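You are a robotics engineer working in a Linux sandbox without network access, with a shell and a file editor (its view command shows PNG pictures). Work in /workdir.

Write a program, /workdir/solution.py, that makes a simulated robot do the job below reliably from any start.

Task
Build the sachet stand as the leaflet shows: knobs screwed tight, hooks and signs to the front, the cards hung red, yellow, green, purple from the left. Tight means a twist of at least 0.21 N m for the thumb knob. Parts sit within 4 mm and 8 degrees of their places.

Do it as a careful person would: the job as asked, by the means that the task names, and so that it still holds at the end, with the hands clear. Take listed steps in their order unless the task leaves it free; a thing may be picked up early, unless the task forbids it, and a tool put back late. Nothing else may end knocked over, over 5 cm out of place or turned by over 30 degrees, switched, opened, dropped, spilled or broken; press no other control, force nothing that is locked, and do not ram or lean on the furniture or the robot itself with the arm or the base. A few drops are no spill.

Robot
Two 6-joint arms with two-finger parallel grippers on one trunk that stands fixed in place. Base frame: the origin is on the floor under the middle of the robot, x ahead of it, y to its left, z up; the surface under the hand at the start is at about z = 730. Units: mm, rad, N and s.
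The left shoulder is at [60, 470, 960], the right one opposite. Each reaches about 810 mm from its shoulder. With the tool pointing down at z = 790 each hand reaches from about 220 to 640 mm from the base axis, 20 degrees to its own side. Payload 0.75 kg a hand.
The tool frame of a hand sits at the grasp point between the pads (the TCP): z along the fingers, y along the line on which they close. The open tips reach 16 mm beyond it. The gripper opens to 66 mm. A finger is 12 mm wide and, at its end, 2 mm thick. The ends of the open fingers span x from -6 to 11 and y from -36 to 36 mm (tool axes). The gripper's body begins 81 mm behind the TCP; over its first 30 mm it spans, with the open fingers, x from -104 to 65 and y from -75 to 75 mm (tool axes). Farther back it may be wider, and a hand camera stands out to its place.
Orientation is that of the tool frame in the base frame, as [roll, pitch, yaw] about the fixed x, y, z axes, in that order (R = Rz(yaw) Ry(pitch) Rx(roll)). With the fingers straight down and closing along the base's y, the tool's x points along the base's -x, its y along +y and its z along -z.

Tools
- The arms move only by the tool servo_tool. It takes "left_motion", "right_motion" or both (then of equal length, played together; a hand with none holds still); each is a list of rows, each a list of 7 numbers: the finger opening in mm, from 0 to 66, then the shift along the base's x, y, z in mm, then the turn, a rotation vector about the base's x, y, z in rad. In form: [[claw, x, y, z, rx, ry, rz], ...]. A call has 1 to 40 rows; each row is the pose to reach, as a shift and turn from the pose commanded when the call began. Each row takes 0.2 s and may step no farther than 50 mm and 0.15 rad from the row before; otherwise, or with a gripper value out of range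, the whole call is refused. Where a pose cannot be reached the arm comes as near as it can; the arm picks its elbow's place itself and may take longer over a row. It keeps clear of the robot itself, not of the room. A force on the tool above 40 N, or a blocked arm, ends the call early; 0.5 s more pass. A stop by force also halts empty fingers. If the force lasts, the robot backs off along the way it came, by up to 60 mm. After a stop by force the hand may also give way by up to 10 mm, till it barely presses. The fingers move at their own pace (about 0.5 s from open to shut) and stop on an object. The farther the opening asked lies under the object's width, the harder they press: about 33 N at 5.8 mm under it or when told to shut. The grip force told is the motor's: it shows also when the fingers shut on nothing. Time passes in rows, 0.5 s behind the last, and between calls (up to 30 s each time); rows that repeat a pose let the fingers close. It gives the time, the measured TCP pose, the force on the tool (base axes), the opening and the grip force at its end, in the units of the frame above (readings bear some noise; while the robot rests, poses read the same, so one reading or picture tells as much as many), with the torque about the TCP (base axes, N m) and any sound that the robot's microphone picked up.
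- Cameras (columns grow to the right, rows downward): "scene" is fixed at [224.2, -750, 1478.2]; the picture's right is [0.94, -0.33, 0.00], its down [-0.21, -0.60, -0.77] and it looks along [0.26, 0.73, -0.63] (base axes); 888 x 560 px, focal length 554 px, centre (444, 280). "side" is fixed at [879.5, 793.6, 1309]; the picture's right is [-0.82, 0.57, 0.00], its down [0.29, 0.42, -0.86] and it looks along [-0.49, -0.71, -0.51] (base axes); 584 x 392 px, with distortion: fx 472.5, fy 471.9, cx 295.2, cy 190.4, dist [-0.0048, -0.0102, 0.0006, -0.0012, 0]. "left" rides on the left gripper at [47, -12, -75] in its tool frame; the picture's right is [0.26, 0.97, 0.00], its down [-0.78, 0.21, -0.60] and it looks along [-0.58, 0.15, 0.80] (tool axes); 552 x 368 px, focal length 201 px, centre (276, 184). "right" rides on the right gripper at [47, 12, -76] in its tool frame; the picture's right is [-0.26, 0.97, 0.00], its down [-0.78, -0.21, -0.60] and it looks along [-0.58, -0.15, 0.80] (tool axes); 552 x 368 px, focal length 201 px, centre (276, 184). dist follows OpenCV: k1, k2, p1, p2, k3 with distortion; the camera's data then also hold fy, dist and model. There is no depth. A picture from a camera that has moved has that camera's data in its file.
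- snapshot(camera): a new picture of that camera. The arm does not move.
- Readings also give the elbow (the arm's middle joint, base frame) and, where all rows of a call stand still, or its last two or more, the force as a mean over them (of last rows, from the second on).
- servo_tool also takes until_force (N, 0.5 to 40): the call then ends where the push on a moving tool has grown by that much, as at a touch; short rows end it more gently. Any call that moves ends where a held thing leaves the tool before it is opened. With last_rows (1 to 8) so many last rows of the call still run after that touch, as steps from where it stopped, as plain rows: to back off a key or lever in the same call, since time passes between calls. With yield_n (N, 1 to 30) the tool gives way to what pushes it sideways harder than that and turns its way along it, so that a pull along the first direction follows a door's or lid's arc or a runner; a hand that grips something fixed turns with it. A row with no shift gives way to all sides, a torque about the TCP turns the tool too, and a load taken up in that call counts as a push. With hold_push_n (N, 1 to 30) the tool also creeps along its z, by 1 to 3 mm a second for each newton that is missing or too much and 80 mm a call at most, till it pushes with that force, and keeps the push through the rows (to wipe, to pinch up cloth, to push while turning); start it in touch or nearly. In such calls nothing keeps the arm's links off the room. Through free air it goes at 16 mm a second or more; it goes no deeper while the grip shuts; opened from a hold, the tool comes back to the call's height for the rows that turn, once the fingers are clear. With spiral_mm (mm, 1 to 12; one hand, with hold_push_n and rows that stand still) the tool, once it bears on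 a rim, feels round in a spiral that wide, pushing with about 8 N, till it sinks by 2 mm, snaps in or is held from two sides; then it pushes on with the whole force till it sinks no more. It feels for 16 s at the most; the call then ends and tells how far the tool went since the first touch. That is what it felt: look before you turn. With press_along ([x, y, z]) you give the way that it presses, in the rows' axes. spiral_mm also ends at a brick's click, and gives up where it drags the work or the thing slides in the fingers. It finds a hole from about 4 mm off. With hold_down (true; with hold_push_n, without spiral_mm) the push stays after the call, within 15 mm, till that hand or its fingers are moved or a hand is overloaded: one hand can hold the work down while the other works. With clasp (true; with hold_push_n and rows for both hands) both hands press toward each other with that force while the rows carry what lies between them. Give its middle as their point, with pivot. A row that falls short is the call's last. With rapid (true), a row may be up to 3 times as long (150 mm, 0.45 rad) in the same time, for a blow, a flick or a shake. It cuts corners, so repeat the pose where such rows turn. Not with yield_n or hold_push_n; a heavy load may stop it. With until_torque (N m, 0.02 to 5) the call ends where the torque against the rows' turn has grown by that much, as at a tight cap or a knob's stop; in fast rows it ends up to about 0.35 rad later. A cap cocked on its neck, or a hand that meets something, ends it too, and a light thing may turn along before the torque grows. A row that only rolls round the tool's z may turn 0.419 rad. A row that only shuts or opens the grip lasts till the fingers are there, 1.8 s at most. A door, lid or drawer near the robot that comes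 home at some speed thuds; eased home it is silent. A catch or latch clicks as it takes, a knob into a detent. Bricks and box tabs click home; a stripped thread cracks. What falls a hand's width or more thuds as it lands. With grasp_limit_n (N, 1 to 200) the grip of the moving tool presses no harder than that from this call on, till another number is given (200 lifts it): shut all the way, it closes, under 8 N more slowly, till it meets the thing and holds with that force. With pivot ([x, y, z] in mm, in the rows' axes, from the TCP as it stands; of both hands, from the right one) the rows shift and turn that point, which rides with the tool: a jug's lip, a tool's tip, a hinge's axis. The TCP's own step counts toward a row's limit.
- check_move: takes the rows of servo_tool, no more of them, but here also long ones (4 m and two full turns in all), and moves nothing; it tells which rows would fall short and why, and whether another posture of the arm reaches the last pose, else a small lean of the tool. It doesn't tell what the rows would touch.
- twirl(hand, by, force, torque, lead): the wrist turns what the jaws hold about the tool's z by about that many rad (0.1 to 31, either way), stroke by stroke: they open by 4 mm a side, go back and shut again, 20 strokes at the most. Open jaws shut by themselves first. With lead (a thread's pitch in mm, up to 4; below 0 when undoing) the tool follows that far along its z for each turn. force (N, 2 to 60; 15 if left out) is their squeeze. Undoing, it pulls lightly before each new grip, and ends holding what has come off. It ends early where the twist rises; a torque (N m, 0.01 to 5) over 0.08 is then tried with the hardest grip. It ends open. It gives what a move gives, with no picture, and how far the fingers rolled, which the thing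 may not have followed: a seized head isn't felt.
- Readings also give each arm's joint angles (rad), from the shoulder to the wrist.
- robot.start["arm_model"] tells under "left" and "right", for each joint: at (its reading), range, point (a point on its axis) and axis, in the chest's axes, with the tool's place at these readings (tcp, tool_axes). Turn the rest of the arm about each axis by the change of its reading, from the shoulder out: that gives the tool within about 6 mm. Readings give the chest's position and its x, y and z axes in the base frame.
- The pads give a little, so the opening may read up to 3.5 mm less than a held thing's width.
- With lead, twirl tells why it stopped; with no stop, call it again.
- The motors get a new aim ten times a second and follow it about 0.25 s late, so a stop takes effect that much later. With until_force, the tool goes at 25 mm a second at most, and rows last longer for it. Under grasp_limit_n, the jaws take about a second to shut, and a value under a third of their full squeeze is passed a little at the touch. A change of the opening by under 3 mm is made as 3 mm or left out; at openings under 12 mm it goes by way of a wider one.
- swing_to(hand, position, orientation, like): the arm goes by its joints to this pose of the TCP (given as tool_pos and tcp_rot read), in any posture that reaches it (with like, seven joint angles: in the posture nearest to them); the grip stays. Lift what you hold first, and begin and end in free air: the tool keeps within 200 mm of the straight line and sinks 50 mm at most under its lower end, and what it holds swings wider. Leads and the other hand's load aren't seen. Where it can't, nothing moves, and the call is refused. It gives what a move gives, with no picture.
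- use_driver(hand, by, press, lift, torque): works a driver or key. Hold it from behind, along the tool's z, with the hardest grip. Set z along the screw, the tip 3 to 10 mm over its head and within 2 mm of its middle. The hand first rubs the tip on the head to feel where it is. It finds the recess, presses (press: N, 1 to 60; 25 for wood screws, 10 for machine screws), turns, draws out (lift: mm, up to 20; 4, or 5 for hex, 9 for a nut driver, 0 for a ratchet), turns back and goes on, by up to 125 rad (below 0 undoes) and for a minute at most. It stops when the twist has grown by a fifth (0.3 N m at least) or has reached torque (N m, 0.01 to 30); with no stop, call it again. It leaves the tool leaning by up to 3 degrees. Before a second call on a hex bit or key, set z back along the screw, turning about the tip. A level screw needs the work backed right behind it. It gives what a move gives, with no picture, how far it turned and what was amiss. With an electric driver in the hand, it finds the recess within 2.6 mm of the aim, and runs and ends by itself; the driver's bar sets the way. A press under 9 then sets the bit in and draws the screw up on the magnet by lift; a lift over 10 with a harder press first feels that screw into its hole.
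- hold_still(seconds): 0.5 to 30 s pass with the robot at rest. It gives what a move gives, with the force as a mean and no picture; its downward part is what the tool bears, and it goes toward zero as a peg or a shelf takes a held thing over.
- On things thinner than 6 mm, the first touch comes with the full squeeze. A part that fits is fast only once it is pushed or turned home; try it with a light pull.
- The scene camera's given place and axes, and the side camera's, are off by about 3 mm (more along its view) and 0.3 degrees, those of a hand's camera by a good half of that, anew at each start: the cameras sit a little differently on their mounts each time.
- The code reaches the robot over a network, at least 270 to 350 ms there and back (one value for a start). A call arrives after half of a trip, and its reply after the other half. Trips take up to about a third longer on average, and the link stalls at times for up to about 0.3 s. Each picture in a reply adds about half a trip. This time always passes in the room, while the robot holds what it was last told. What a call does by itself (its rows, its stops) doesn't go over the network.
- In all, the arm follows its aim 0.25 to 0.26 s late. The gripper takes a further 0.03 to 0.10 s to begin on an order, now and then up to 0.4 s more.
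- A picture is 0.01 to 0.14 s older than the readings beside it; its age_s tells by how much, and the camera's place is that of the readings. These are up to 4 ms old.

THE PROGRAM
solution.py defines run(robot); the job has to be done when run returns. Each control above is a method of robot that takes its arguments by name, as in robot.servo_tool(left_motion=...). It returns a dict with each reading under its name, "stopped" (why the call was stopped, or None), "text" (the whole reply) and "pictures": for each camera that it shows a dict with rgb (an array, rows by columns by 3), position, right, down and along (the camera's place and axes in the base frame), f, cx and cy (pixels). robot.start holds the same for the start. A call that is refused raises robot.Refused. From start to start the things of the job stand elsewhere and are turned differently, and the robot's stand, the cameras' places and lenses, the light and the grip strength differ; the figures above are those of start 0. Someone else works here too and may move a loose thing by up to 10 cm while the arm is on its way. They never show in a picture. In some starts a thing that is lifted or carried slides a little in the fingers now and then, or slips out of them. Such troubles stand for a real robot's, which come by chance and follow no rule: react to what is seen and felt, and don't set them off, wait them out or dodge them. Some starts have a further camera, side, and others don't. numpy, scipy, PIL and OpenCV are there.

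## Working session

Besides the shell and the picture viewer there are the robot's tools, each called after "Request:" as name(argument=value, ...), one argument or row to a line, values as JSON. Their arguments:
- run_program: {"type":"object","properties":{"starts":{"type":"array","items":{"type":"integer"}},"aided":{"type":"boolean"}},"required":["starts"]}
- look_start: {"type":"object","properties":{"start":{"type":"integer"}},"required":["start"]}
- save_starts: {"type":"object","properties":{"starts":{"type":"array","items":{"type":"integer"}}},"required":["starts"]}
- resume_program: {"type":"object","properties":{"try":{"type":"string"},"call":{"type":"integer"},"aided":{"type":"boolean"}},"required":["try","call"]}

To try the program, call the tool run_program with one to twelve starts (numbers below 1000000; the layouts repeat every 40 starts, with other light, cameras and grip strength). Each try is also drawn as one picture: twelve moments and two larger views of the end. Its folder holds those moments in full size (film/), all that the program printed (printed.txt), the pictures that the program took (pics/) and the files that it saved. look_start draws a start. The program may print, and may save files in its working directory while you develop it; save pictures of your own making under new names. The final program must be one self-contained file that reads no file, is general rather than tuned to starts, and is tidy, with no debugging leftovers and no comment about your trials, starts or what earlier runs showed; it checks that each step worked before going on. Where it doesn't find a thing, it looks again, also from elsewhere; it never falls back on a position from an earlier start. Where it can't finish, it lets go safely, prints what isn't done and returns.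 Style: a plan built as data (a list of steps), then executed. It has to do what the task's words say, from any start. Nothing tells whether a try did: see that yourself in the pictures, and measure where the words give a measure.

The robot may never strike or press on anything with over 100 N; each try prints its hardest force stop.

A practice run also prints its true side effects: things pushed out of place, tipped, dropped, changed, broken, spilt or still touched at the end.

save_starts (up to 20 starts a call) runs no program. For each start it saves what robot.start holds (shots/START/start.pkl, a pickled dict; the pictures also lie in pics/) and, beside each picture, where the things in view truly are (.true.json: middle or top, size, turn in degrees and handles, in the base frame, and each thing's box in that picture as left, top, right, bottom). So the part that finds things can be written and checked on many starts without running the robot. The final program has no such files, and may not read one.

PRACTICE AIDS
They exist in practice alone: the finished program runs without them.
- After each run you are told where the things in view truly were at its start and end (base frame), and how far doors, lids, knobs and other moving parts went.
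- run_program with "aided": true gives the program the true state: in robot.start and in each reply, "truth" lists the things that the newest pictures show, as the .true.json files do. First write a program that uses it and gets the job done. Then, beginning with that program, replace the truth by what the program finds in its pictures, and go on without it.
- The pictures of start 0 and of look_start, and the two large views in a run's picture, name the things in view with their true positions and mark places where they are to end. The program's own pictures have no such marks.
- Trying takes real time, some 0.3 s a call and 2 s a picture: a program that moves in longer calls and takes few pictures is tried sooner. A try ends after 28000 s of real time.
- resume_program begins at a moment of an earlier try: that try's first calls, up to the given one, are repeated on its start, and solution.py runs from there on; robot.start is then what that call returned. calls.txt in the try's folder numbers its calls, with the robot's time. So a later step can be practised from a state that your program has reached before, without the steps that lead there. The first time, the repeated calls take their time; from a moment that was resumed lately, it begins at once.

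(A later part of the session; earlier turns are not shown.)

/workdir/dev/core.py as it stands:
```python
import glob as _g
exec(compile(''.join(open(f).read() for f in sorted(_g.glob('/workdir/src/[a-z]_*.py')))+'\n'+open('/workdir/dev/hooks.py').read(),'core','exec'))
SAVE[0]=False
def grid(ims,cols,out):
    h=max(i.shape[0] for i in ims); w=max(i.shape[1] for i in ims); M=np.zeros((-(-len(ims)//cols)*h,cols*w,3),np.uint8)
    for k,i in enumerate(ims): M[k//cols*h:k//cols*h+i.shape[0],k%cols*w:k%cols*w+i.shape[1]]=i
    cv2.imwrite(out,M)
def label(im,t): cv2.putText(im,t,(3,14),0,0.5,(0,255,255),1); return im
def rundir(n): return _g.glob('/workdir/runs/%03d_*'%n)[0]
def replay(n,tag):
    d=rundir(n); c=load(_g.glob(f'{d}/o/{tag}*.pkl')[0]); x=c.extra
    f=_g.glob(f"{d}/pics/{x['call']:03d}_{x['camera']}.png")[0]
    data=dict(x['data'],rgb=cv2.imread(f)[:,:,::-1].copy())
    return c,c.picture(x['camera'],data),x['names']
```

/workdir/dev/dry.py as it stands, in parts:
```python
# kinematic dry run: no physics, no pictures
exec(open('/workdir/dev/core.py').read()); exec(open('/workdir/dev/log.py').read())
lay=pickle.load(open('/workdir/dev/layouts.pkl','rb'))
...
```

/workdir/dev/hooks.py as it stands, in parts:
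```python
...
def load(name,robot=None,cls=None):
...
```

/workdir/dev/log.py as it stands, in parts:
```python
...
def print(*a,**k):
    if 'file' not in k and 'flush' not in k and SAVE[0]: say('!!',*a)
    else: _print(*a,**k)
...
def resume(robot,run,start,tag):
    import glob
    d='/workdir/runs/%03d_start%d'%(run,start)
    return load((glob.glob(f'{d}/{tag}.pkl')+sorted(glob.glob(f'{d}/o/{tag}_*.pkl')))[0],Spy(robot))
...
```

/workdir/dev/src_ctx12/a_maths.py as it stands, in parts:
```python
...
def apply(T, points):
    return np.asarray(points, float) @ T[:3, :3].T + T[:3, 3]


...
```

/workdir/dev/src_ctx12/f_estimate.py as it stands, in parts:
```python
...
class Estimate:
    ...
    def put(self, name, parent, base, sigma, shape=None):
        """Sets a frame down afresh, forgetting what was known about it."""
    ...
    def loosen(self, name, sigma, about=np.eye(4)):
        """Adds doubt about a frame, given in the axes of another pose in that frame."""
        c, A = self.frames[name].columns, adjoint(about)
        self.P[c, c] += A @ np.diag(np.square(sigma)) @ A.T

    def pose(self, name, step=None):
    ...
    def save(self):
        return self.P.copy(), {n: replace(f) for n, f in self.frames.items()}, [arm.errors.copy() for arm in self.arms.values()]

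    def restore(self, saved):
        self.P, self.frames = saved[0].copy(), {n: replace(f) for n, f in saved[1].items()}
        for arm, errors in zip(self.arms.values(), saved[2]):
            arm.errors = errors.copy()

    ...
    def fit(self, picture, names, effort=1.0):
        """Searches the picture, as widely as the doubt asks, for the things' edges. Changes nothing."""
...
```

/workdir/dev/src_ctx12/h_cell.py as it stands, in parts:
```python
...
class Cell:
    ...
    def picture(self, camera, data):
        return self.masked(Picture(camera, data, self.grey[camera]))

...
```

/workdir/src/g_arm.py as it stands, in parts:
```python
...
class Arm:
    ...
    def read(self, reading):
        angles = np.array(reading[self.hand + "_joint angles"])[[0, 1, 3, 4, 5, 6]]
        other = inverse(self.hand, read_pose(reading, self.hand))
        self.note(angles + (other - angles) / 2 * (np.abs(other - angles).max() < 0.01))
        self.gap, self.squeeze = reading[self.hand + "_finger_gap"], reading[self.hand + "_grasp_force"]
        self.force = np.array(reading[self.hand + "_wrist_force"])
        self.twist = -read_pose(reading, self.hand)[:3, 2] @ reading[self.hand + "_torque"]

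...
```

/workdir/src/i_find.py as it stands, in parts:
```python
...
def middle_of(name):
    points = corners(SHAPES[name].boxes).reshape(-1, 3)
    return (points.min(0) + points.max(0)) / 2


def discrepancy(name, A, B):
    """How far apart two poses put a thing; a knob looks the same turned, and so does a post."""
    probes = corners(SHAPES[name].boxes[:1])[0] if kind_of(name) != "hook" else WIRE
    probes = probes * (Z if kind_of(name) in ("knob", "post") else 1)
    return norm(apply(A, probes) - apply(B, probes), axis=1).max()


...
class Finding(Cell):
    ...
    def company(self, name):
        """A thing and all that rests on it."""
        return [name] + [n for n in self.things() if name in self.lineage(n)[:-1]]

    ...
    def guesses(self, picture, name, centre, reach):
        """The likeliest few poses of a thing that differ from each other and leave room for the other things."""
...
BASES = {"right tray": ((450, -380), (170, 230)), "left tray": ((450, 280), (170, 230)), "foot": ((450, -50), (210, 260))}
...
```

View /workdir/v/a.png

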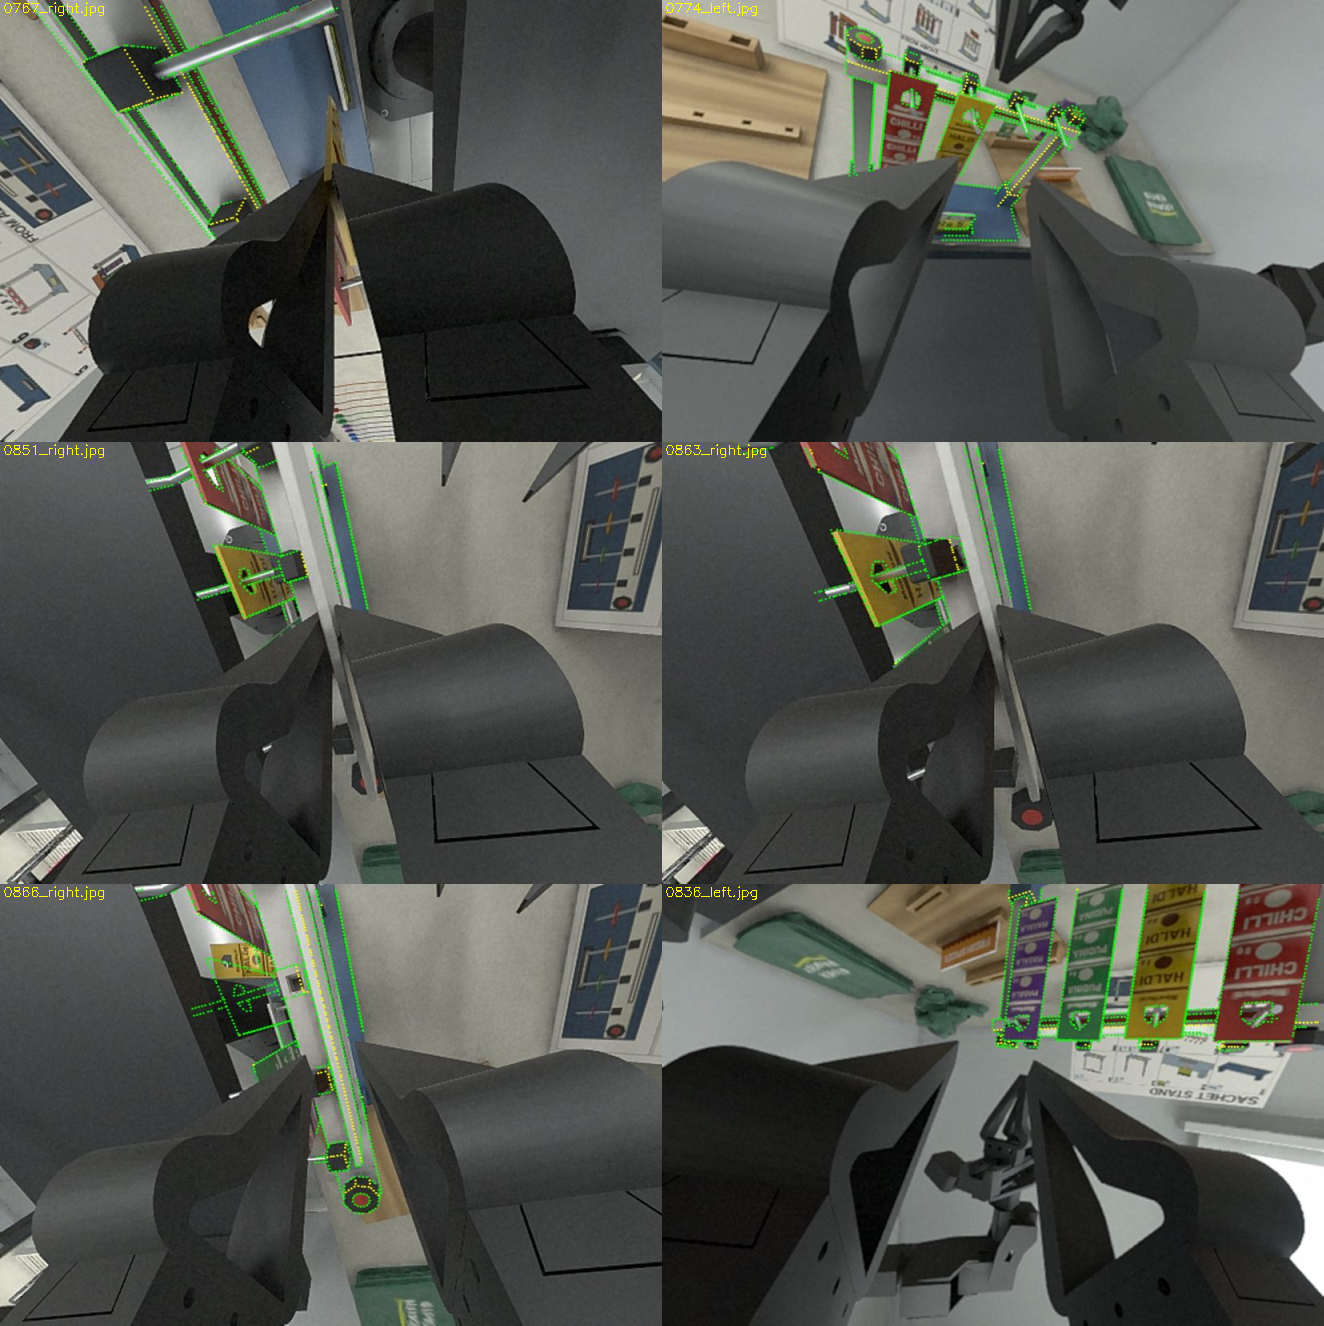

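```bash
cd /workdir && ls -ld --time-style=+%H:%M runs/046_start*/film.png | awk '{print $6,$7}'; for s in 40 50 53 55 57 58 59 60 61; do echo "=== $s"; grep -a "!!\|CRASH\|<" runs/046_start$s/log.txt | awk '/hang the/{exit} {print}' | sed 's/the force on the tool passed its limit at/F/; s/(the readings.*//' | cut -c1-130 | head -30; done
```

```text
00:00 runs/046_start40/film.png
00:00 runs/046_start50/film.png
00:00 runs/046_start53/film.png
00:00 runs/046_start55/film.png
00:00 runs/046_start57/film.png
00:00 runs/046_start58/film.png
00:00 runs/046_start59/film.png
00:00 runs/046_start60/film.png
00:00 runs/046_start61/film.png
=== 40
[31 80] !! find the parts on the right tray: the plate is not to be seen
[36 82] !! find the parts on the right tray: the right tray has been moved
[67 159] !! bring the foot within reach: the foot slipped out of the fingers
[87 206]   <servo_tool> row 3 (left hand): F 40 N 
[90 211]   <servo_tool> row 5 (left hand): F 40 N 
[96 221]   <servo_tool> row 1 (left hand): F 40 N 
[108 246]   <servo_tool> row 12 (left hand): the held thing left the tool
[108 246] !! bring the foot within reach: the foot slipped out of the fingers
[130 300] !! bring the foot within reach: the right tray has been moved
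[139 320] !! bring the foot within reach: the foot has been moved
[146 334] !! bring the foot within reach: the right tray has been moved
[153 347] !! bring the foot within reach: the foot has been moved
[160 362] !! bring the foot within reach: the right tray has been moved
[167 377] !! bring the foot within reach: the foot has been moved
[174 393] !! bring the foot within reach: the right tray has been moved
[181 409] !! bring the foot within reach: the foot has been moved
[188 425] !! bring the foot within reach: the right tray has been moved
[195 439] !! bring the foot within reach: the foot has been moved
=== 50
[54 150]   <servo_tool> row 7 (right hand): F 40 N 
[57 154]   <servo_tool> row 5 (right hand): F 40 N 
[60 159]   <servo_tool> row 6 (right hand): F 40 N 
[63 164]   <servo_tool> row 5 (right hand): F 40 N 
[66 168]   <servo_tool> row 6 (right hand): F 40 N 
[69 172]   <servo_tool> row 5 (right hand): F 40 N 
[72 175]   <servo_tool> row 3 (right hand): F 40 N 
[160 389] !! stand the right post in its socket: the post 1 keeps the fingers off
[376 947] !! set the right knob on its stud: the knob 1 does not go in
[899 2205]   <servo_tool> heard: thud
=== 53
[56 159]   <servo_tool> row 4 (left hand): F 40 N 
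[864 2185]   <servo_tool> heard: thud
[896 2331] !! see that all parts have kept their places: the hook 2 is not to be seen
[931 2471] !! see that all parts have kept their places: the hook 2 is not to be seen
=== 55
[69 164]   <servo_tool> row 3 (right hand): F 40 N 
[893 2327]   <servo_tool> heard: thud
[999 2694] !! see that all parts have kept their places: the plate is not to be seen
[1043 2928] !! see that all parts have kept their places: the hook 2 has left its place
=== 57
[16 32] !! find the parts on the right tray: the right tray has been moved
[46 104] !! bring the foot within reach: the right tray has been moved
[97 235]   <servo_tool> row 8 (right hand): F 40 N 
[100 240]   <servo_tool> row 5 (right hand): F 40 N 
[103 244]   <servo_tool> row 5 (right hand): F 40 N 
[106 248]   <servo_tool> row 4 (right hand): F 40 N 
[162 368] !! bring the foot within reach: the foot has been moved
[331 832]   <servo_tool> row 6 (left hand): the held thing left the tool
[331 832] !! lay the cross bar on the posts: the bar slipped out of the fingers
[450 1145]   <servo_tool> row 10 (right hand): the torque grew by the amount asked
[461 1169] !! screw the right knob tight: the knob 2 has caught askew
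[998 2494]   <servo_tool> heard: thud
[999 2495]   <servo_tool> heard: thud, thud, thud, thud
[1031 2629] !! see that all parts have kept their places: the hook 3 is not to be seen
[1060 2752] !! see that all parts have kept their places: the hook 3 is not to be seen
=== 58
[50 125]   <servo_tool> row 3 (right hand): F 40 N 
[59 148] !! bring the foot within reach: the foot has been moved
[75 187]   <servo_tool> row 3 (right hand): F 40 N 
[91 223]   <servo_tool> row 6 (left hand): F 40 N 
[111 268]   <servo_tool> row 3 (right hand): F 40 N 
[140 324]   <servo_tool> row 6 (right hand): F 40 N 
[143 330]   <servo_tool> row 3 (right hand): F 40 N 
[176 400]   <servo_tool> row 9 (right hand): F 40 N 
[179 407]   <servo_tool> row 5 (right hand): F 40 N 
[182 412]   <servo_tool> row 3 (right hand): F 40 N 
[239 536] !! bring the foot within reach: the foot has been moved
[616 1462] !! set the left knob on its stud: the knob 2 keeps the fingers off
[1102 2647]   <servo_tool> heard: thud, thud
=== 59
[48 134]   <servo_tool> row 5 (right hand): F 40 N 
[51 139]   <servo_tool> row 9 (right hand): F 40 N 
[868 2204] !! put the header into the bar's slot: the header does not sit in its place
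[878 2231] !! put the header into the bar's slot: the left tray has been moved
[930 2358]   <servo_tool> heard: thud, thud, thud
[933 2361] !! put the header into the bar's slot: the header does not sit in its place
[998 2588] !! see that all parts have kept their places: the hook 4 is not to be seen
[1027 2719] !! see that all parts have kept their places: the hook 4 is not to be seen
=== 60
[72 160]   <servo_tool> row 5 (right hand): F 40 N 
[104 226]   <servo_tool> row 4 (right hand): F 40 N 
[136 298]   <servo_tool> row 3 (left hand): F 40 N 
[139 303]   <servo_tool> row 3 (left hand): F 40 N 
[142 308]   <servo_tool> row 3 (left hand): F 40 N 
[145 312]   <servo_tool> row 3 (left hand): F 40 N 
[232 510] !! bring the foot within reach: the right tray has been moved
[254 561] !! bring the foot within reach: the right tray has been moved
[276 622]   <servo_tool> row 4 (left hand): F 40 N 
[278 622] !! bring the foot within reach: the right tray has been moved
[299 675] !! bring the foot within reach: the right tray has been moved
[318 722]   <servo_tool> row 5 (left hand): F 40 N 
[320 722] !! bring the foot within reach: the right tray has been moved
[339 770]   <servo_tool> row 3 (left hand): F 40 N 
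[341 770] !! bring the foot within reach: the right tray has been moved
[363 825]   <servo_tool> row 5 (left hand): F 40 N 
[368 830] !! bring the foot within reach: the right tray has been moved
[390 882]   <servo_tool> row 3 (left hand): F 40 N 
[392 882] !! bring the foot within reach: the right tray has been moved
[413 932]   <servo_tool> row 6 (left hand): F 40 N 
[415 932] !! bring the foot within reach: the right tray has been moved
[617 1454]   <servo_tool> row 5 (right hand): the torque grew by the amount asked
[625 1469] !! screw the right knob tight: the knob 1 has caught askew
[1083 2597]   <servo_tool> heard: thud
=== 61
[355 944]   <servo_tool> heard: thud, thud
[358 946] !! set the right knob on its stud: the knob 1 is not where it was
[385 1041] !! set the right knob on its stud: the knob 1 is not to be seen
[407 1103] !! set the right knob on its stud: the knob 1 is not to be seen
[429 1164] !! set the right knob on its stud: the knob 1 is not to be seen
[451 1225] !! set the right knob on its stud: the knob 1 is not to be seen
[474 1288] !! set the right knob on its stud: the knob 1 is not to be seen
[496 1358] !! set the right knob on its stud: the knob 1 is not to be seen
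[518 1427] !! set the right knob on its stud: the knob 1 is not to be seen
[540 1489] !! set the right knob on its stud: the knob 1 is not to be seen
[562 1550] !! set the right knob on its stud: the knob 1 is not to be seen
[584 1610] !! set the right knob on its stud: the knob 1 is not to be seen
[606 1671] !! set the right knob on its stud: the knob 1 is not to be seen
```

```bash
cd /workdir && ./H 46 40 0 45 "xxxx" 200 | head -70
```

```text
[0 0] == 0 find the trays and the foot rss 121
[2 0] look scene z0.0 (0.0s)
[3 0] look side z0.0 (0.0s)
[3 0] decide right tray True 8 [2.1 3. ] [2. 2.8]
[3 0] decide left tray True 8 [-0.2 2.4] [-0.3 2.1]
[3 0] decide foot True 8 [2.3 1.6] [2.2 1.6]
[10 20] look view 0 z4.3 RT:45/342 foot:79/220 (0.2s)
[10 20] decide right tray True 1 [2.5 1.8 1. ]
[13 27] look view 1 z2.2 LT:76/258 foot:87/112 (0.1s)
[13 27] decide left tray True 1 [ 3.8 -0. -0.7 2.4]
[16 35] look view 2 z5.4 RT:38/171 LT:75/161 foot:91/337 (0.2s)
[16 35] decide foot True 1 [6.3 3.5 3.9 1.6 1.7]
[16 35] == 1 find the parts on the right tray rss 291
[19 41] look view 3 z4.0 RT:81/279 foot:77/279 (0.2s)
[19 41] decide plate False 1 [-0. -1.6]
[19 41] decide plate False 0
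[21 48] look view 0 z1.9 RT:76/380 (0.1s)
[21 48] decide plate False 0
[23 52] look view 1 z2.3 RT:86/303 foot:74/136 (0.2s)
[23 52] decide plate False 0
[25 58] look view 2 z4.0 RT:79/347 (0.1s)
[25 58] decide plate False 0
[27 64] look view 3 z2.0 RT:71/279 foot:81/216 (0.1s)
[27 64] decide plate False 0
[29 71] look view 0 z4.3 RT:86/320 LT:68/62 foot:73/177 (0.2s)
[29 71] decide plate False 0
[31 80] look view 1 z2.8 RT:80/310 (0.1s)
[31 80] !! find the parts on the right tray: the plate is not to be seen
[34 82] look scene z2.1 RT:56/437 LT:87/244 foot:79/174 (0.1s)
[35 82] look side z1.0 RT:83/123 LT:28/287 foot:71/173 (0.1s)
[36 82] !! find the parts on the right tray: the right tray has been moved
[39 87] look scene z1.5 RT:58/439 LT:88/245 foot:81/175 (0.1s)
[40 87] look side z0.6 RT:87/122 LT:25/288 foot:71/171 (0.1s)
[42 92] look view 0 z1.1 RT:77/384 foot:92/186 (0.1s)
[42 92] decide right tray True 1 [3.9 2.1 1.8]
[42 92] REFOUND right tray None 
[45 99] look view 1 z1.2 RT:80/281 foot:97/60 (0.1s)
[45 99] decide plate True 1 [-0. 2.7 0.8 -0.1]
[45 99] decide header True 1 [ 3.5 3.1 0.5 -1.5]
[45 99] decide red card True 4 [ 3.1 1.5 -0. 0.8] [-2.7]
[45 99] decide yellow card True 4 [ 2.9 1.8 -0. 0.7] [-3.]
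[45 99] decide green card True 4 [ 2.6 -0. -0. 0.7] [-1.7]
[45 99] decide purple card True 4 [ 2.7 1.9 -0. 0.5] [-2.5]
[45 99] == 2 find the parts on the left tray rss 307
```

```bash
cd /workdir && ./H 46 40 108 160 "xxxx" 220 | head -60
```

```text
[108 246] <servo_tool> row 12 (left hand): the held thing left the tool
[108 246] !! bring the foot within reach: the foot slipped out of the fingers
[113 252] look scene z1.5 RT:73/162 LT:83/105 foot:32/245 plate:40/10 header:57/7 yellow:72/71 purple:60/46 p1:86/38 p2:90/32 h1:92/31 h2:89/32 h3:86/34 h4:89/35 bar:100/100 (0.8s)
[114 252] look side z2.0 RT:84/32 LT:42/168 foot:38/96 red:98/10 yellow:69/10 purple:80/12 p1:65/103 p2:57/96 h1:60/38 h2:51/37 h3:62/33 h4:55/32 k1:19/25 k2:10/25 bar:43/216 (0.7s)
[116 262] look view 0 z4.9 RT:75/159 LT:60/185 foot:18/301 red:75/84 green:54/91 purple:92/29 h1:45/49 h2:64/65 h3:79/62 h4:72/61 k1:100/6 bar:76/52 (1.2s)
[116 262] decide foot False 1 [ 6.9 -0.4 0.1]
[116 262] decide foot False 13 [ 7. -0.4 0.2] [ 7. -0.3 0.1]
[119 272] look view 1 z3.9 RT:78/113 LT:71/94 foot:33/261 green:90/20 p2:98/51 h3:58/12 h4:55/20 k2:69/26 (0.8s)
[119 272] decide foot True 13 [ 7. 5.1 -0.2 -0.2] [ 7. 5.1 -0.2 -0.2]
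[119 272] REFOUND foot None est [427. 32. 755.] y-45 t0 d[-5.3 -0.3 -0. ] y-44 t0
[120 272] foot (427.3 32.3 730.0 | -0.0 -0.0 -44.6) [(18, 10), (15, 1)]
[123 288] SHIFTED foot 0.0 0.0 0.0
[123 288] look right z1.5 foot:90/230 (0.1s)
[123 288] verify foot 4.5 moved 8.0 -6.5 -0.0 est [436. 26. 755.] y-43 t2 d[-14. 5.8 0. ] y-44 t0
[125 291] look right z1.4 foot:77/247 (0.1s)
[129 300] look right z2.1 foot:93/156 (0.1s)
[130 300] look scene z5.1 foot:68/186 LT:94/215 (0.3s)
[130 300] !! bring the foot within reach: the right tray has been moved
[135 310] look scene z1.5 RT:60/292 LT:94/212 foot:70/183 plate:60/25 header:22/43 red:71/57 yellow:73/72 green:77/43 purple:69/60 p1:90/80 p2:96/81 h1:92/32 h2:91/32 h3:86/35 h4:89/35 k1:94/25 k2:84/25 bar:98/166 (0.4s)
[136 310] look side z1.5 RT:94/78 LT:41/171 foot:39/165 plate:100/10 p1:65/103 p2:57/96 h1:64/38 h2:55/37 h3:59/33 h4:52/34 k1:15/25 k2:7/25 bar:41/214 (0.4s)
[138 320] look view 0 z2.6 RT:87/274 foot:60/5 plate:100/12 header:100/47 red:84/82 green:78/6 purple:85/81 (0.2s)
[138 320] decide right tray True 1 [5.3 2. 1.4]
[138 320] REFOUND right tray None 
[139 320] !! bring the foot within reach: the foot has been moved
[142 327] look scene z1.0 RT:73/130 LT:93/213 foot:57/305 header:75/8 green:79/28 p1:91/80 p2:96/81 h1:92/32 h2:90/32 h3:86/35 h4:89/35 k1:94/24 k2:85/25 bar:97/166 (0.2s)
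[143 327] look side z1.2 RT:90/112 LT:42/170 foot:42/175 plate:100/10 header:81/16 p1:63/102 p2:59/95 h1:58/38 h2:55/37 h3:59/33 h4:51/34 k1:18/26 k2:9/25 bar:40/215 (0.4s)
[145 334] look view 0 z3.6 RT:95/138 LT:92/17 foot:89/260 plate:95/22 header:94/36 (0.2s)
[145 334] decide foot True 1 [6.2 0.3 1.2]
[145 334] REFOUND foot None est [387. -11. 755.] y-67 t0 d[-7.6 1.1 -0. ] y-66 t0
[146 334] !! bring the foot within reach: the right tray has been moved
[149 340] look scene z1.1 RT:57/292 LT:90/161 foot:62/181 plate:70/24 header:28/43 red:72/57 yellow:72/73 green:75/43 purple:68/60 p1:95/80 p2:96/75 h1:92/33 h2:90/32 h3:86/35 h4:89/35 bar:98/166 (0.4s)
[150 340] look side z1.0 RT:86/106 LT:44/170 foot:40/172 plate:100/10 header:76/17 p1:62/102 p2:55/95 h1:56/39 h2:56/37 h3:66/34 h4:52/34 k1:13/26 k2:11/25 bar:43/213 (0.5s)
[152 347] look view 0 z2.6 RT:74/288 foot:84/172 plate:100/11 header:83/54 red:75/32 yellow:73/76 purple:82/93 (0.3s)
[152 347] decide right tray True 1 [4.9 1.7 0.9]
[152 347] REFOUND right tray None 
[153 347] !! bring the foot within reach: the foot has been moved
[156 353] look scene z0.7 RT:58/93 LT:93/214 foot:57/303 header:31/14 yellow:73/60 green:76/17 p1:95/80 p2:96/81 h1:92/33 h2:89/32 h3:86/35 h4:89/35 k1:94/25 k2:85/25 bar:97/166 (0.4s)
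[157 353] look side z0.9 RT:86/108 LT:40/170 foot:41/175 plate:100/10 header:72/18 p1:65/101 p2:56/95 h1:55/39 h2:58/37 h3:59/34 h4:56/34 k1:17/26 k2:12/25 bar:40/213 (0.5s)
[159 362] look view 0 z2.3 RT:92/159 LT:92/17 foot:92/261 plate:100/22 header:100/35 (0.2s)
[159 362] decide foot True 1 [5.9 0.2 1.2]
[159 362] REFOUND foot None est [387. -11. 755.] y-67 t0 d[-7.6 1. 0. ] y-66 t0
[160 362] !! bring the foot within reach: the right tray has been moved
```

```bash
cd /workdir && ./O 46 40 0.62 2 34:scene 35:side 10:view 16:view 149:scene 150:side
```

```text
(no output)
```

View /workdir/v/a.png

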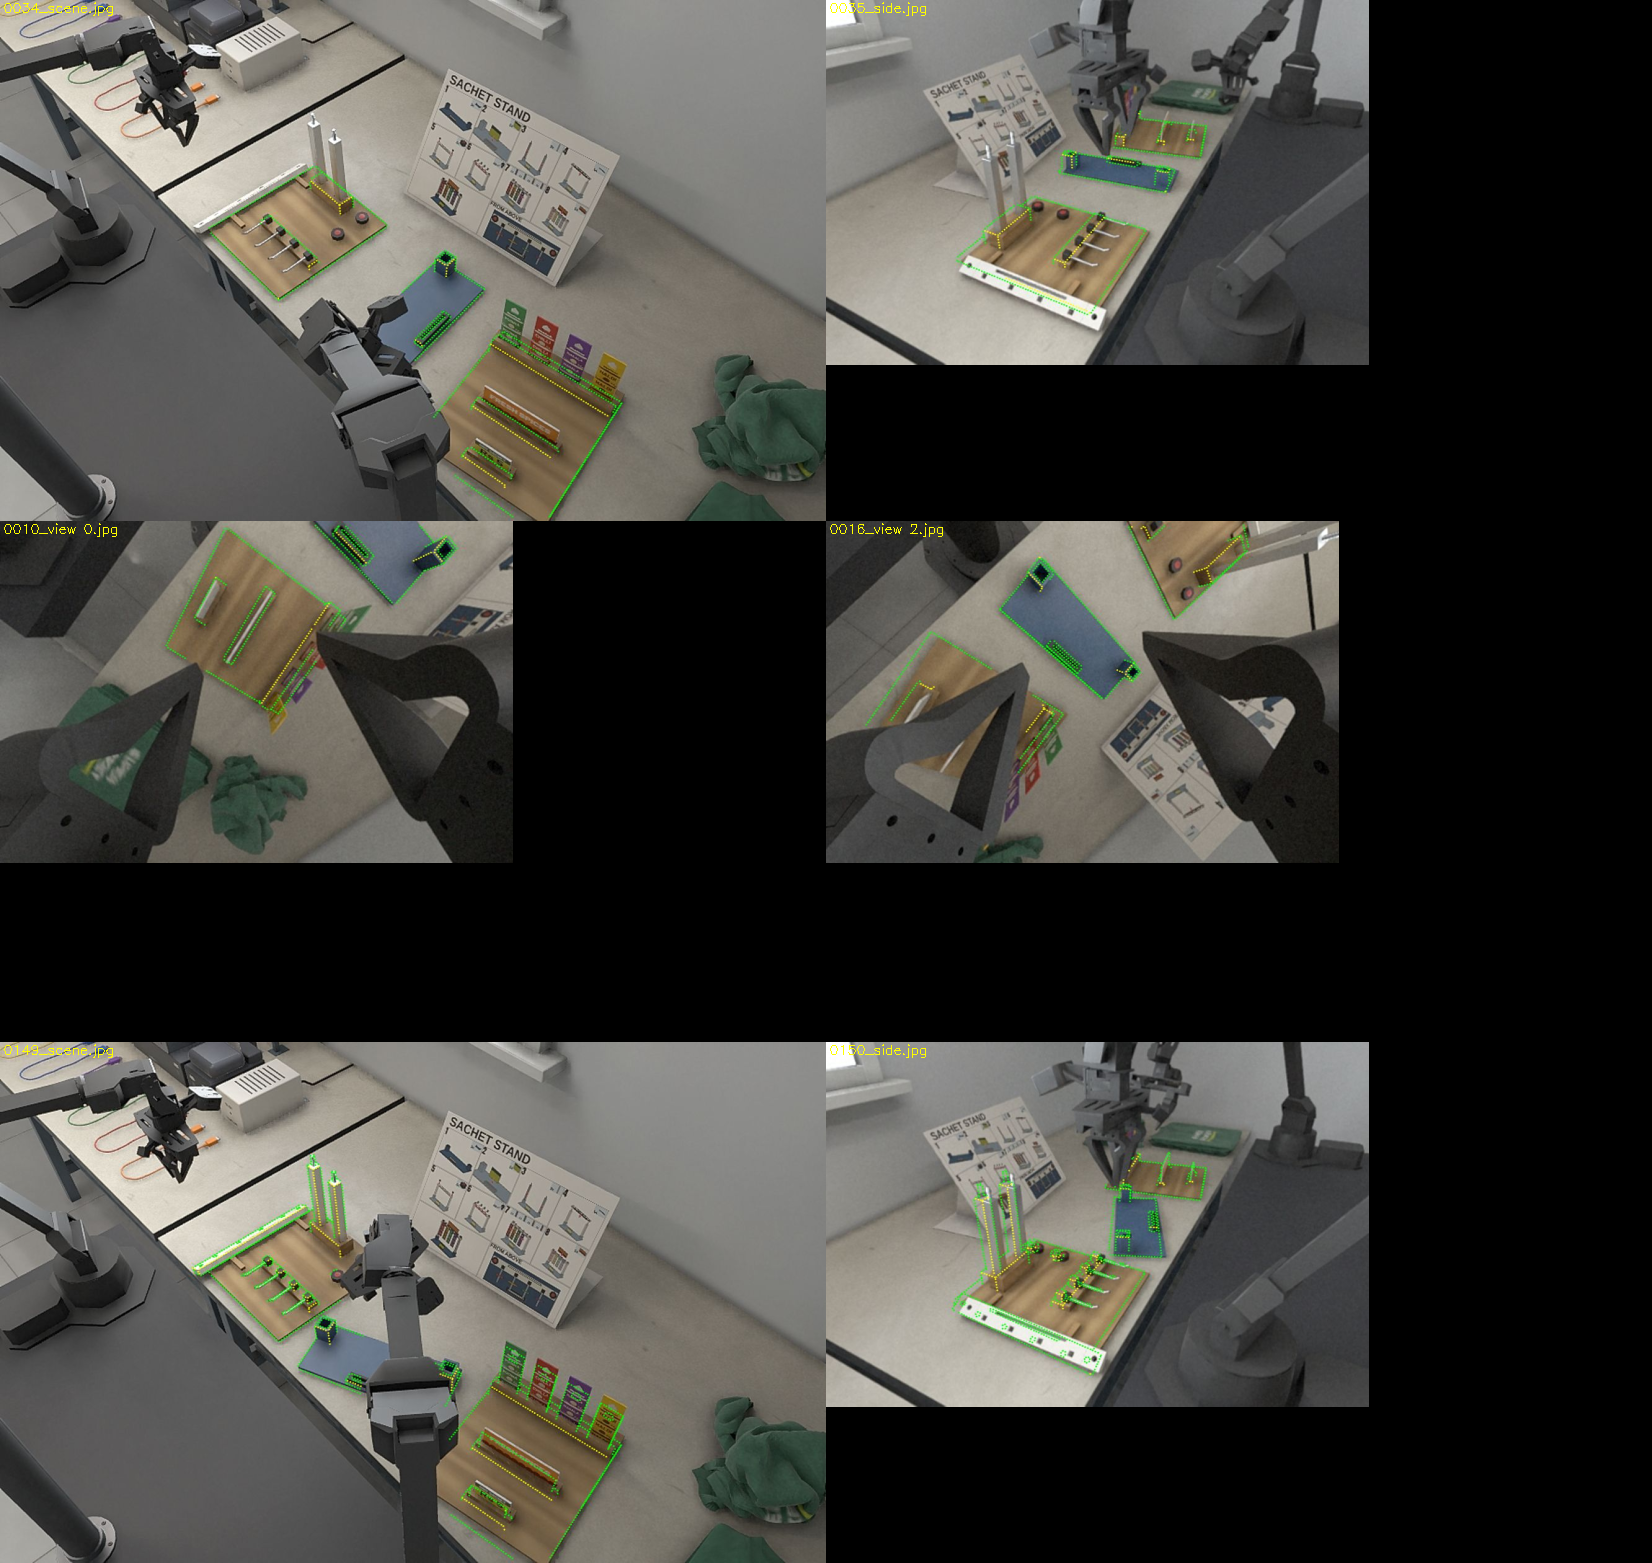

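```bash
cd /workdir && ./H 46 60 0 20 "xxxx" 160 | head -20; ./H 46 60 225 280 "xxxx" 200 | head -44;  ./H 46 57 0 22 "xxxx" 160 | head -24
```

```text
[0 0] == 0 find the trays and the foot rss 121
[2 0] look scene z0.0 (0.0s)
[3 0] look side z0.0 (0.0s)
[3 0] decide right tray True 8 [2.2 2. ] [2.1 1.9]
[3 0] decide left tray True 8 [1.9 1.3] [1.3 1.9]
[3 0] decide foot True 8 [2.6 1.8] [2.6 1.8]
[10 18] look view 0 z0.9 RT:72/358 (0.1s)
[10 18] decide right tray True 1 [2.7 2. 2.1]
[13 28] look view 1 z1.1 LT:87/255 (0.1s)
[13 28] decide left tray True 1 [ 3.8 -0. 1.3 1.8]
[15 32] look view 2 z2.0 RT:91/131 LT:70/154 foot:95/230 (0.2s)
[15 32] decide foot True 1 [ 5.7 -0. -0. 2.6 1.8]
[15 32] == 1 find the parts on the right tray rss 286
[19 42] look view 3 z2.4 RT:74/293 foot:86/51 (0.1s)
[19 42] decide plate False 1 [-0. -0. -0. 1.8 0. -0. ]
[19 42] decide plate False 1 [-0. -0. -0. 1.8 0. -0. ]
[226 500] look left z0.8 foot:87/269 (0.1s)
[231 510] look left z2.4 foot:85/249 RT:63/261 (0.2s)
[232 510] look scene z2.5 foot:88/144 RT:72/104 (0.1s)
[232 510] !! bring the foot within reach: the right tray has been moved
[237 519] look scene z1.7 RT:67/103 LT:95/72 foot:86/193 yellow:11/44 purple:11/9 p1:96/66 p2:96/60 h1:85/7 h2:100/11 h3:92/14 h4:89/20 (0.3s)
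[238 519] look side z2.4 RT:59/74 LT:93/210 foot:88/133 red:34/30 yellow:66/24 green:29/31 purple:75/28 p1:88/85 p2:93/82 h1:93/29 h2:92/28 h3:89/28 h4:80/26 k1:63/19 k2:55/22 bar:97/123 (0.4s)
[241 532] look view 0 z4.0 RT:81/271 foot:49/10 plate:100/47 header:100/77 yellow:70/50 green:62/74 purple:84/53 (0.3s)
[241 532] decide right tray True 1 [4.4 0.4 0.7]
[241 532] REFOUND right tray None 
[242 532] foot (337.4 29.6 730.1 | -0.0 -0.0 -92.2) [(6, 1), (0, 2)]
[245 546] look left z0.7 foot:87/232 (0.0s)
[245 546] verify foot 4.6 moved 0.0 -0.0 -0.0 est [337. 30. 755.] y-92 t0 d[ 1.6 -0.6 -0.1] y-92 t0
[247 550] look left z0.5 foot:85/269 (0.1s)
[253 561] look left z0.7 foot:70/245 (0.1s)
[254 561] look scene z1.6 foot:86/136 (0.1s)
[254 561] !! bring the foot within reach: the right tray has been moved
[259 570] look scene z1.4 RT:68/103 LT:96/83 foot:84/194 yellow:11/44 purple:19/5 p1:96/66 p2:95/64 h1:85/7 h2:100/9 h3:75/12 h4:93/16 (0.3s)
[260 570] look side z1.9 RT:62/77 LT:94/207 foot:90/135 red:50/30 yellow:68/24 green:23/32 purple:83/28 p1:89/86 p2:94/82 h1:93/29 h2:92/28 h3:89/28 h4:76/26 k1:66/19 k2:58/22 bar:98/123 (0.4s)
[263 588] look view 0 z2.5 RT:83/305 plate:100/47 header:97/71 yellow:72/50 green:70/57 purple:88/61 (0.3s)
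[263 588] decide right tray True 1 [4.8 0.4 0.9]
[263 588] REFOUND right tray None 
[264 588] foot (324.0 34.8 730.0 | -0.0 0.0 -97.1) [(6, 1), (0, 1)]
[267 603] look left z0.5 foot:86/225 (0.0s)
[267 603] verify foot 4.6 moved 0.0 0.0 -0.0 est [324. 35. 755.] y-97 t0 d[ 1. -0.8 -0. ] y-97 t0
[269 607] look left z0.4 foot:78/266 (0.1s)
[276 622] <servo_tool> row 4 (left hand): F 40 N 
[277 622] look left z0.9 foot:70/243 (0.1s)
[278 622] look scene z1.5 foot:88/140 (0.1s)
[278 622] !! bring the foot within reach: the right tray has been moved
[0 0] == 0 find the trays and the foot rss 122
[2 0] look scene z0.0 (0.0s)
[3 0] look side z0.0 (0.0s)
[3 0] decide right tray False 8 [1.5 1.5] [1.3 1.6]
[3 0] decide left tray True 8 [1.9 1.5] [1.5 1.9]
[3 0] decide foot True 8 [2.4 1.8] [2.4 1.7]
[10 19] look view 0 z2.0 foot:82/130 (0.1s)
[10 19] decide right tray True 12 [1.9 3.4 1. ] [1.7 3.5 0.9]
[13 27] look view 1 z1.3 LT:62/260 foot:96/176 (0.1s)
[13 27] decide left tray True 1 [ 1. -0. 2. 1.5]
[15 32] look view 2 z2.0 RT:73/86 LT:55/140 foot:86/252 (0.2s)
[15 32] decide foot True 1 [5.2 4.6 2.9 1.6 2.4]
[15 32] == 1 find the parts on the right tray rss 307
[16 32] !! find the parts on the right tray: the right tray has been moved
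[19 35] look scene z1.9 RT:48/236 LT:81/253 foot:100/45 (0.1s)
[20 35] look side z1.0 RT:83/130 LT:86/269 foot:81/131 (0.1s)
```

```bash
cd /workdir/dev && cat > rc.py <<'EOF'
exec(open('/workdir/dev/core.py').read())
import sys,glob
def pic(run,start,call,cam):
    d='/workdir/runs/%03d_start%d'%(run,start); fs=sorted(f for f in glob.glob(f'{d}/o/[0-9]*_{cam}*.pkl') if int(os.path.basename(f)[:4])<=call+4)
    f=[f for f in fs if int(os.path.basename(f)[:4])>=call] or fs[-1:]
    c=load(f[0]); x=c.extra
    data=dict(x['data'],rgb=cv2.imread(glob.glob(f"{d}/pics/{x['call']:03d}_{cam}.png")[0])[:,:,::-1].copy())
    return c,c.picture(cam,data)
for a in sys.argv[1:]:
    run,start,call=map(int,a.split('/')); c,picture=pic(run,start,call,'scene'); E=c.estimate
    for name in BASES:
        here,before=E.fit(picture,c.company(name)),E.save(); T0=c.pose(name); out=[]
        if here.counts[name]<30 or here.merit>0.66: continue
        for guess in c.guesses(picture,name,apply(c.pose(name),middle_of(name)),115):
            E.put(name,None,guess.base,np.zeros(6)); E.loosen(name,guess.doubt,guess.about)
            there=E.fit(picture,c.company(name)); out.append('%.2f/%d d%.0f'%(there.merit,there.counts[name],discrepancy(name,T0,E.pose(name,there.step)))); E.restore(before)
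        print(a,c.extra['call'],name,'here %.2f/%d'%(here.merit,here.counts[name]),out)
EOF
python3 rc.py 46/60/232 46/60/254 46/60/278 46/60/320 46/40/34 46/40/130 46/40/142 46/40/149 46/57/19 46/57/48 46/57/162 46/58/59 46/58/239 46/59/881
```

```text
Traceback (most recent call last):
  File "/workdir/dev/rc.py", line 10, in <module>
    run,start,call=map(int,a.split('/')); c,picture=pic(run,start,call,'scene'); E=c.estimate
                                                    ~~~^^^^^^^^^^^^^^^^^^^^^^^^
  File "/workdir/dev/rc.py", line 7, in pic
    data=dict(x['data'],rgb=cv2.imread(glob.glob(f"{d}/pics/{x['call']:03d}_{cam}.png")[0])[:,:,::-1].copy())
                                       ~~~~~~~~~~~~~~~~~~~~~~~~~~~~~~~~~~~~~~~~~~~~~~~~^^^
IndexError: list index out of range
```

```bash
cd /workdir && ls runs/046_start60/pics | wc -l; ls runs/046_start60/pics | sed -n '1,8p;60,70p'; ls runs/046_start60/o | sed -n '1,3p'; ls runs/046_start60; sed -n 1,30p dev/slv.py | cut -c1-200
```

```text
982
000_left.json
000_left.png
000_right.json
000_right.png
000_scene.json
000_scene.png
000_side.json
000_side.png
094_right.png
095_scene.json
095_scene.png
097_right.json
097_right.png
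098_scene.json
098_scene.png
1002_right.json
1002_right.png
1004_right.json
1004_right.png
0002_scene.jpg
0002_scene.pkl
0003_side.jpg
calls.txt
film
film.png
log.txt
o
pics
printed.txt
s00.pkl
s01.pkl
s02.pkl
s03.pkl
s04.pkl
s05.pkl
s06.pkl
s07.pkl
s08.pkl
s09.pkl
s10.pkl
s11.pkl
s12.pkl
s13.pkl
s14.pkl
s15.pkl
s16.pkl
s17.pkl
s18.pkl
solution.py
from slides import *
import core
def show_case(d,call,fake=0):
    for n,xs,name,t,e in cases(d):
        if n!=call: continue
        _fit=Estimate.fit
        def fit(s,p,names,effort=1):
            r=_fit(s,p,names,effort)
            if names==[name]: _p(p.name,effort,'share %.2f z %.1f n %d'%(r.share,r.surprise,r.counts[name]),apply(inv(s.pose(h0[0]+' tool',r.step))@s.pose(name,r.step),middle_of(name)).round(1))
            return r
        c=load(xs[0][0]); h0=[h for h in HANDS if c.arms[h].held==name]
        Estimate.fit=fit; c,h=replay_watch(d,xs,name,fake); Estimate.fit=_fit
        return [overlay(c.estimate,c.snap(x['camera']),[name],k=1.2) for f,x in xs]
_p=print; core.say=lambda *a:None
ims=[]
for a in sys.argv[1:]:
    r,s,n,*f=a.split('/'); print(a); ims+=show_case('../runs/%03d_start%s'%(int(r),s),int(n),float(f[0]) if f else 0)
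grid(ims,2,'../v/a.png')
```

```bash
cd /workdir && ls runs/046_start60/pics | grep png | sort -n | awk -F_ '$1>=200 && $1<=285' | tr '\n' ' '; echo; ls runs/046_start60/o | grep pkl | awk -F_ '$1>=225 && $1<=262' | tr '\n' ' '; ls runs/046_start60/pics | grep png | sort -n | awk -F_ '{print $1}' | uniq | awk 'NR%25==0' | tr '\n' ' '
```

```text
204_right.png 206_right.png 211_right.png 212_scene.png 214_right.png 215_scene.png 219_right.png 224_left.png 226_left.png 234_left.png 235_scene.png 237_left.png 238_scene.png 242_left.png 244_left.png 246_left.png 251_left.png 252_scene.png 256_left.png 258_left.png 260_left.png 265_left.png 267_scene.png 272_scene.png 273_side.png 276_right.png 277_scene.png 280_left.png 282_left.png 
0226_left.pkl 0231_left.pkl 0232_scene.pkl 0237_scene.pkl 0238_side.pkl 0241_view 0.pkl 0245_left.pkl 0247_left.pkl 0253_left.pkl 0254_scene.pkl 0259_scene.pkl 0260_side.pkl 085 154 226 298 366 437 511 579 628 743 821 914 977 1039 1112 1168 1227 1282 1341 
```

```bash
cd /workdir && sed -n '1,12p;228,240p' runs/046_start60/calls.txt | cut -c1-120; tail -2 runs/046_start60/calls.txt | cut -c1-120; tail -2 runs/046_start60/log.txt | cut -c1-100; tail -1 runs/046_start53/calls.txt | cut -c1-100; tail -1 runs/046_start53/log.txt | cut -c1-100; cat runs/046_start60/printed.txt | head
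```

```text
1 0.4 s snapshot
2 0.9 s snapshot
3 1.5 s snapshot
4 7.2 s servo_tool
5 9.0 s servo_tool
6 10.2 s swing_to
7 12.9 s servo_tool
8 14.0 s swing_to
9 18.3 s servo_tool
10 18.7 s snapshot
11 23.4 s servo_tool
12 27.7 s servo_tool
228 505.6 s servo_tool
229 507.4 s servo_tool
230 509.6 s servo_tool
231 510.2 s snapshot
232 511.2 s snapshot
233 513.5 s servo_tool
234 515.2 s servo_tool
235 517.7 s servo_tool
236 519.0 s servo_tool
237 519.6 s snapshot
238 520.9 s snapshot
239 528.4 s servo_tool
240 532.2 s servo_tool
1326 3397.4 s servo_tool
1327 3401.8 s servo_tool
[1325 3392]   decide purple card False 1 [-0.5  0.1 -0.3 -0.5]
[1327 3402] CAPPED
934 2480.3 s servo_tool
[931 2471] !! see that all parts have kept their places: the hook 2 is not to be seen
capped at 19 hang the purple card
```

```bash
cd /workdir && ls runs/046_start60/pics | grep png | sort -n | head -60 | tr '\n' ' '; echo; grep snapshot runs/046_start60/calls.txt | head -56 | awk '{printf "%s ",$1}'; echo;  grep -c snapshot runs/046_start60/calls.txt; ls runs/046_start60/pics | grep -c png; for s in 40 50 53 55 57 58 59 61; do echo $s $(grep -c snapshot runs/046_start$s/calls.txt) $(ls runs/046_start$s/pics | grep -c png) $(grep snapshot runs/046_start$s/calls.txt | tail -1 | cut -d' ' -f1) $(ls runs/046_start$s/pics | sort -n | tail -1); done
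```

```text
000_left.png 000_right.png 000_scene.png 000_side.png 001_scene.png 002_scene.png 003_side.png 013_right.png 017_left.png 020_left.png 021_scene.png 025_right.png 027_right.png 029_scene.png 033_left.png 035_left.png 036_scene.png 041_right.png 043_right.png 052_right.png 054_scene.png 059_right.png 062_right.png 064_right.png 075_right.png 077_scene.png 082_right.png 085_right.png 087_right.png 094_right.png 095_scene.png 097_right.png 098_scene.png 100_right.png 101_scene.png 105_right.png 108_right.png 110_right.png 115_right.png 116_scene.png 120_right.png 123_right.png 125_right.png 130_right.png 131_scene.png 133_right.png 134_scene.png 138_right.png 141_right.png 143_right.png 149_right.png 150_scene.png 154_right.png 159_left.png 161_left.png 166_left.png 167_scene.png 169_left.png 170_scene.png 172_left.png 
1 2 3 10 13 15 16 19 21 22 25 27 28 31 33 40 41 45 47 49 58 59 63 65 67 73 74 76 77 79 80 84 86 88 92 93 97 99 101 105 106 108 109 113 115 117 122 123 127 131 133 137 138 140 141 143 
487
491
40 92 96 195 222_scene.png
50 425 429 1120 1176_right.png
53 348 352 931 983_left.png
55 376 380 1043 1099_right.png
57 404 408 1060 1106_right.png
58 494 498 1326 1371_right.png
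59 376 380 1027 1076_right.png
61 246 250 606 648_right.png
```

```bash
cd /workdir/dev && cat >> core.py <<'EOF'
def picfile(d,call):
    calls=[int(l.split()[0]) for l in open(f'{d}/calls.txt') if 'snapshot' in l]
    fs=sorted((f for f in _g.glob(f'{d}/pics/*.png') if not os.path.basename(f).startswith('000')),key=lambda f:int(os.path.basename(f).split('_')[0]))
    return fs[len(fs)-len(calls)+calls.index(call)]
def rgb_of(d,x): return cv2.imread(picfile(d,x['call']))[:,:,::-1].copy()
EOF
grep -n "pics/" *.py | cut -c1-170 | head -20; sed -i "s|rgb=cv2.imread(glob.glob(f\"{d}/pics/{x\['call'\]:03d}_{cam}.png\")\[0\])\[:,:,::-1\].copy()|rgb=rgb_of(d,x)|" rc.py; python3 rc.py 46/60/232 46/60/254 46/60/278 46/60/320 46/40/34 46/40/130 46/40/142 46/40/149 46/57/19 46/57/48 46/57/162 46/58/59 46/58/239 46/59/881
```

```text
base.py:12:        for t in json.load(open(f'/workdir/shots/{n}/pics/000_{c}.true.json'))['things']: T.setdefault(t['name'],[]).append(t)
core.py:12:    f=_g.glob(f"{d}/pics/{x['call']:03d}_{x['camera']}.png")[0]
core.py:17:    fs=sorted((f for f in _g.glob(f'{d}/pics/*.png') if not os.path.basename(f).startswith('000')),key=lambda f:int(os.path.basename(f).split('_')[0]))
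rc.py:7:    data=dict(x['data'],rgb=cv2.imread(glob.glob(f"{d}/pics/{x['call']:03d}_{cam}.png")[0])[:,:,::-1].copy())
rp.py:5:    ps=[p for k in range(x['call']-2,x['call']+60) for p in glob.glob(f"{d}/pics/{k:03d}_{x['camera']}.json")]
slides.py:6:    if d not in IDX: IDX[d]=[(p,np.array(json.load(open(p))['position'])) for p in glob.glob(f"{d}/pics/*_left.json")+glob.glob(f"{d}/pics/*_right.json")]
46/60/232 232 right tray here 0.64/104 ['0.93/103 d13', '0.89/107 d12', '0.81/102 d11', '0.89/107 d14']
46/60/254 254 right tray here 0.51/103 ['0.92/102 d9', '0.91/103 d10', '0.48/98 d41', '0.41/101 d83']
46/60/278 278 right tray here 0.50/105 ['0.90/107 d8', '0.80/105 d7', '0.87/105 d8', '0.39/102 d83']
46/60/320 320 right tray here 0.34/106 ['0.92/103 d13', '0.77/106 d12', '0.39/102 d80', '0.85/107 d12']
46/40/34 34 right tray here 0.56/437 ['0.74/449 d20', '0.71/450 d20', '0.72/414 d25', '0.75/393 d45']
46/40/130 130 right tray here 0.61/286 ['0.90/309 d18', '0.40/231 d28', '0.51/244 d15', '0.87/308 d17']
46/40/130 130 foot here 0.61/190 ['0.97/188 d18', '0.95/190 d18', '0.96/186 d18', '0.91/183 d18']
46/40/142 142 foot here 0.58/305 ['0.94/304 d10', '0.91/304 d10', '0.91/304 d10', '0.92/304 d11']
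46/40/149 149 right tray here 0.61/292 ['0.90/327 d18', '0.45/271 d15', '0.81/277 d17', '0.88/327 d18']
46/40/149 149 foot here 0.63/181 ['0.87/180 d9', '0.84/181 d9', '0.84/180 d8', '0.54/133 d342']
46/57/19 19 right tray here 0.48/236 ['0.79/237 d9', '0.80/235 d7', '0.75/231 d13', '0.82/232 d10']
46/57/48 51 right tray here 0.54/192 ['0.80/189 d4', '0.79/190 d5', '0.79/190 d4', '0.79/192 d5']
46/57/162 165 foot here 0.09/163 ['0.95/146 d59', '0.94/146 d59', '0.93/144 d58', '0.91/147 d59']
46/58/239 239 foot here 0.59/101 ['0.89/118 d18', '0.73/82 d338', '0.79/68 d338', '0.35/54 d335']
```

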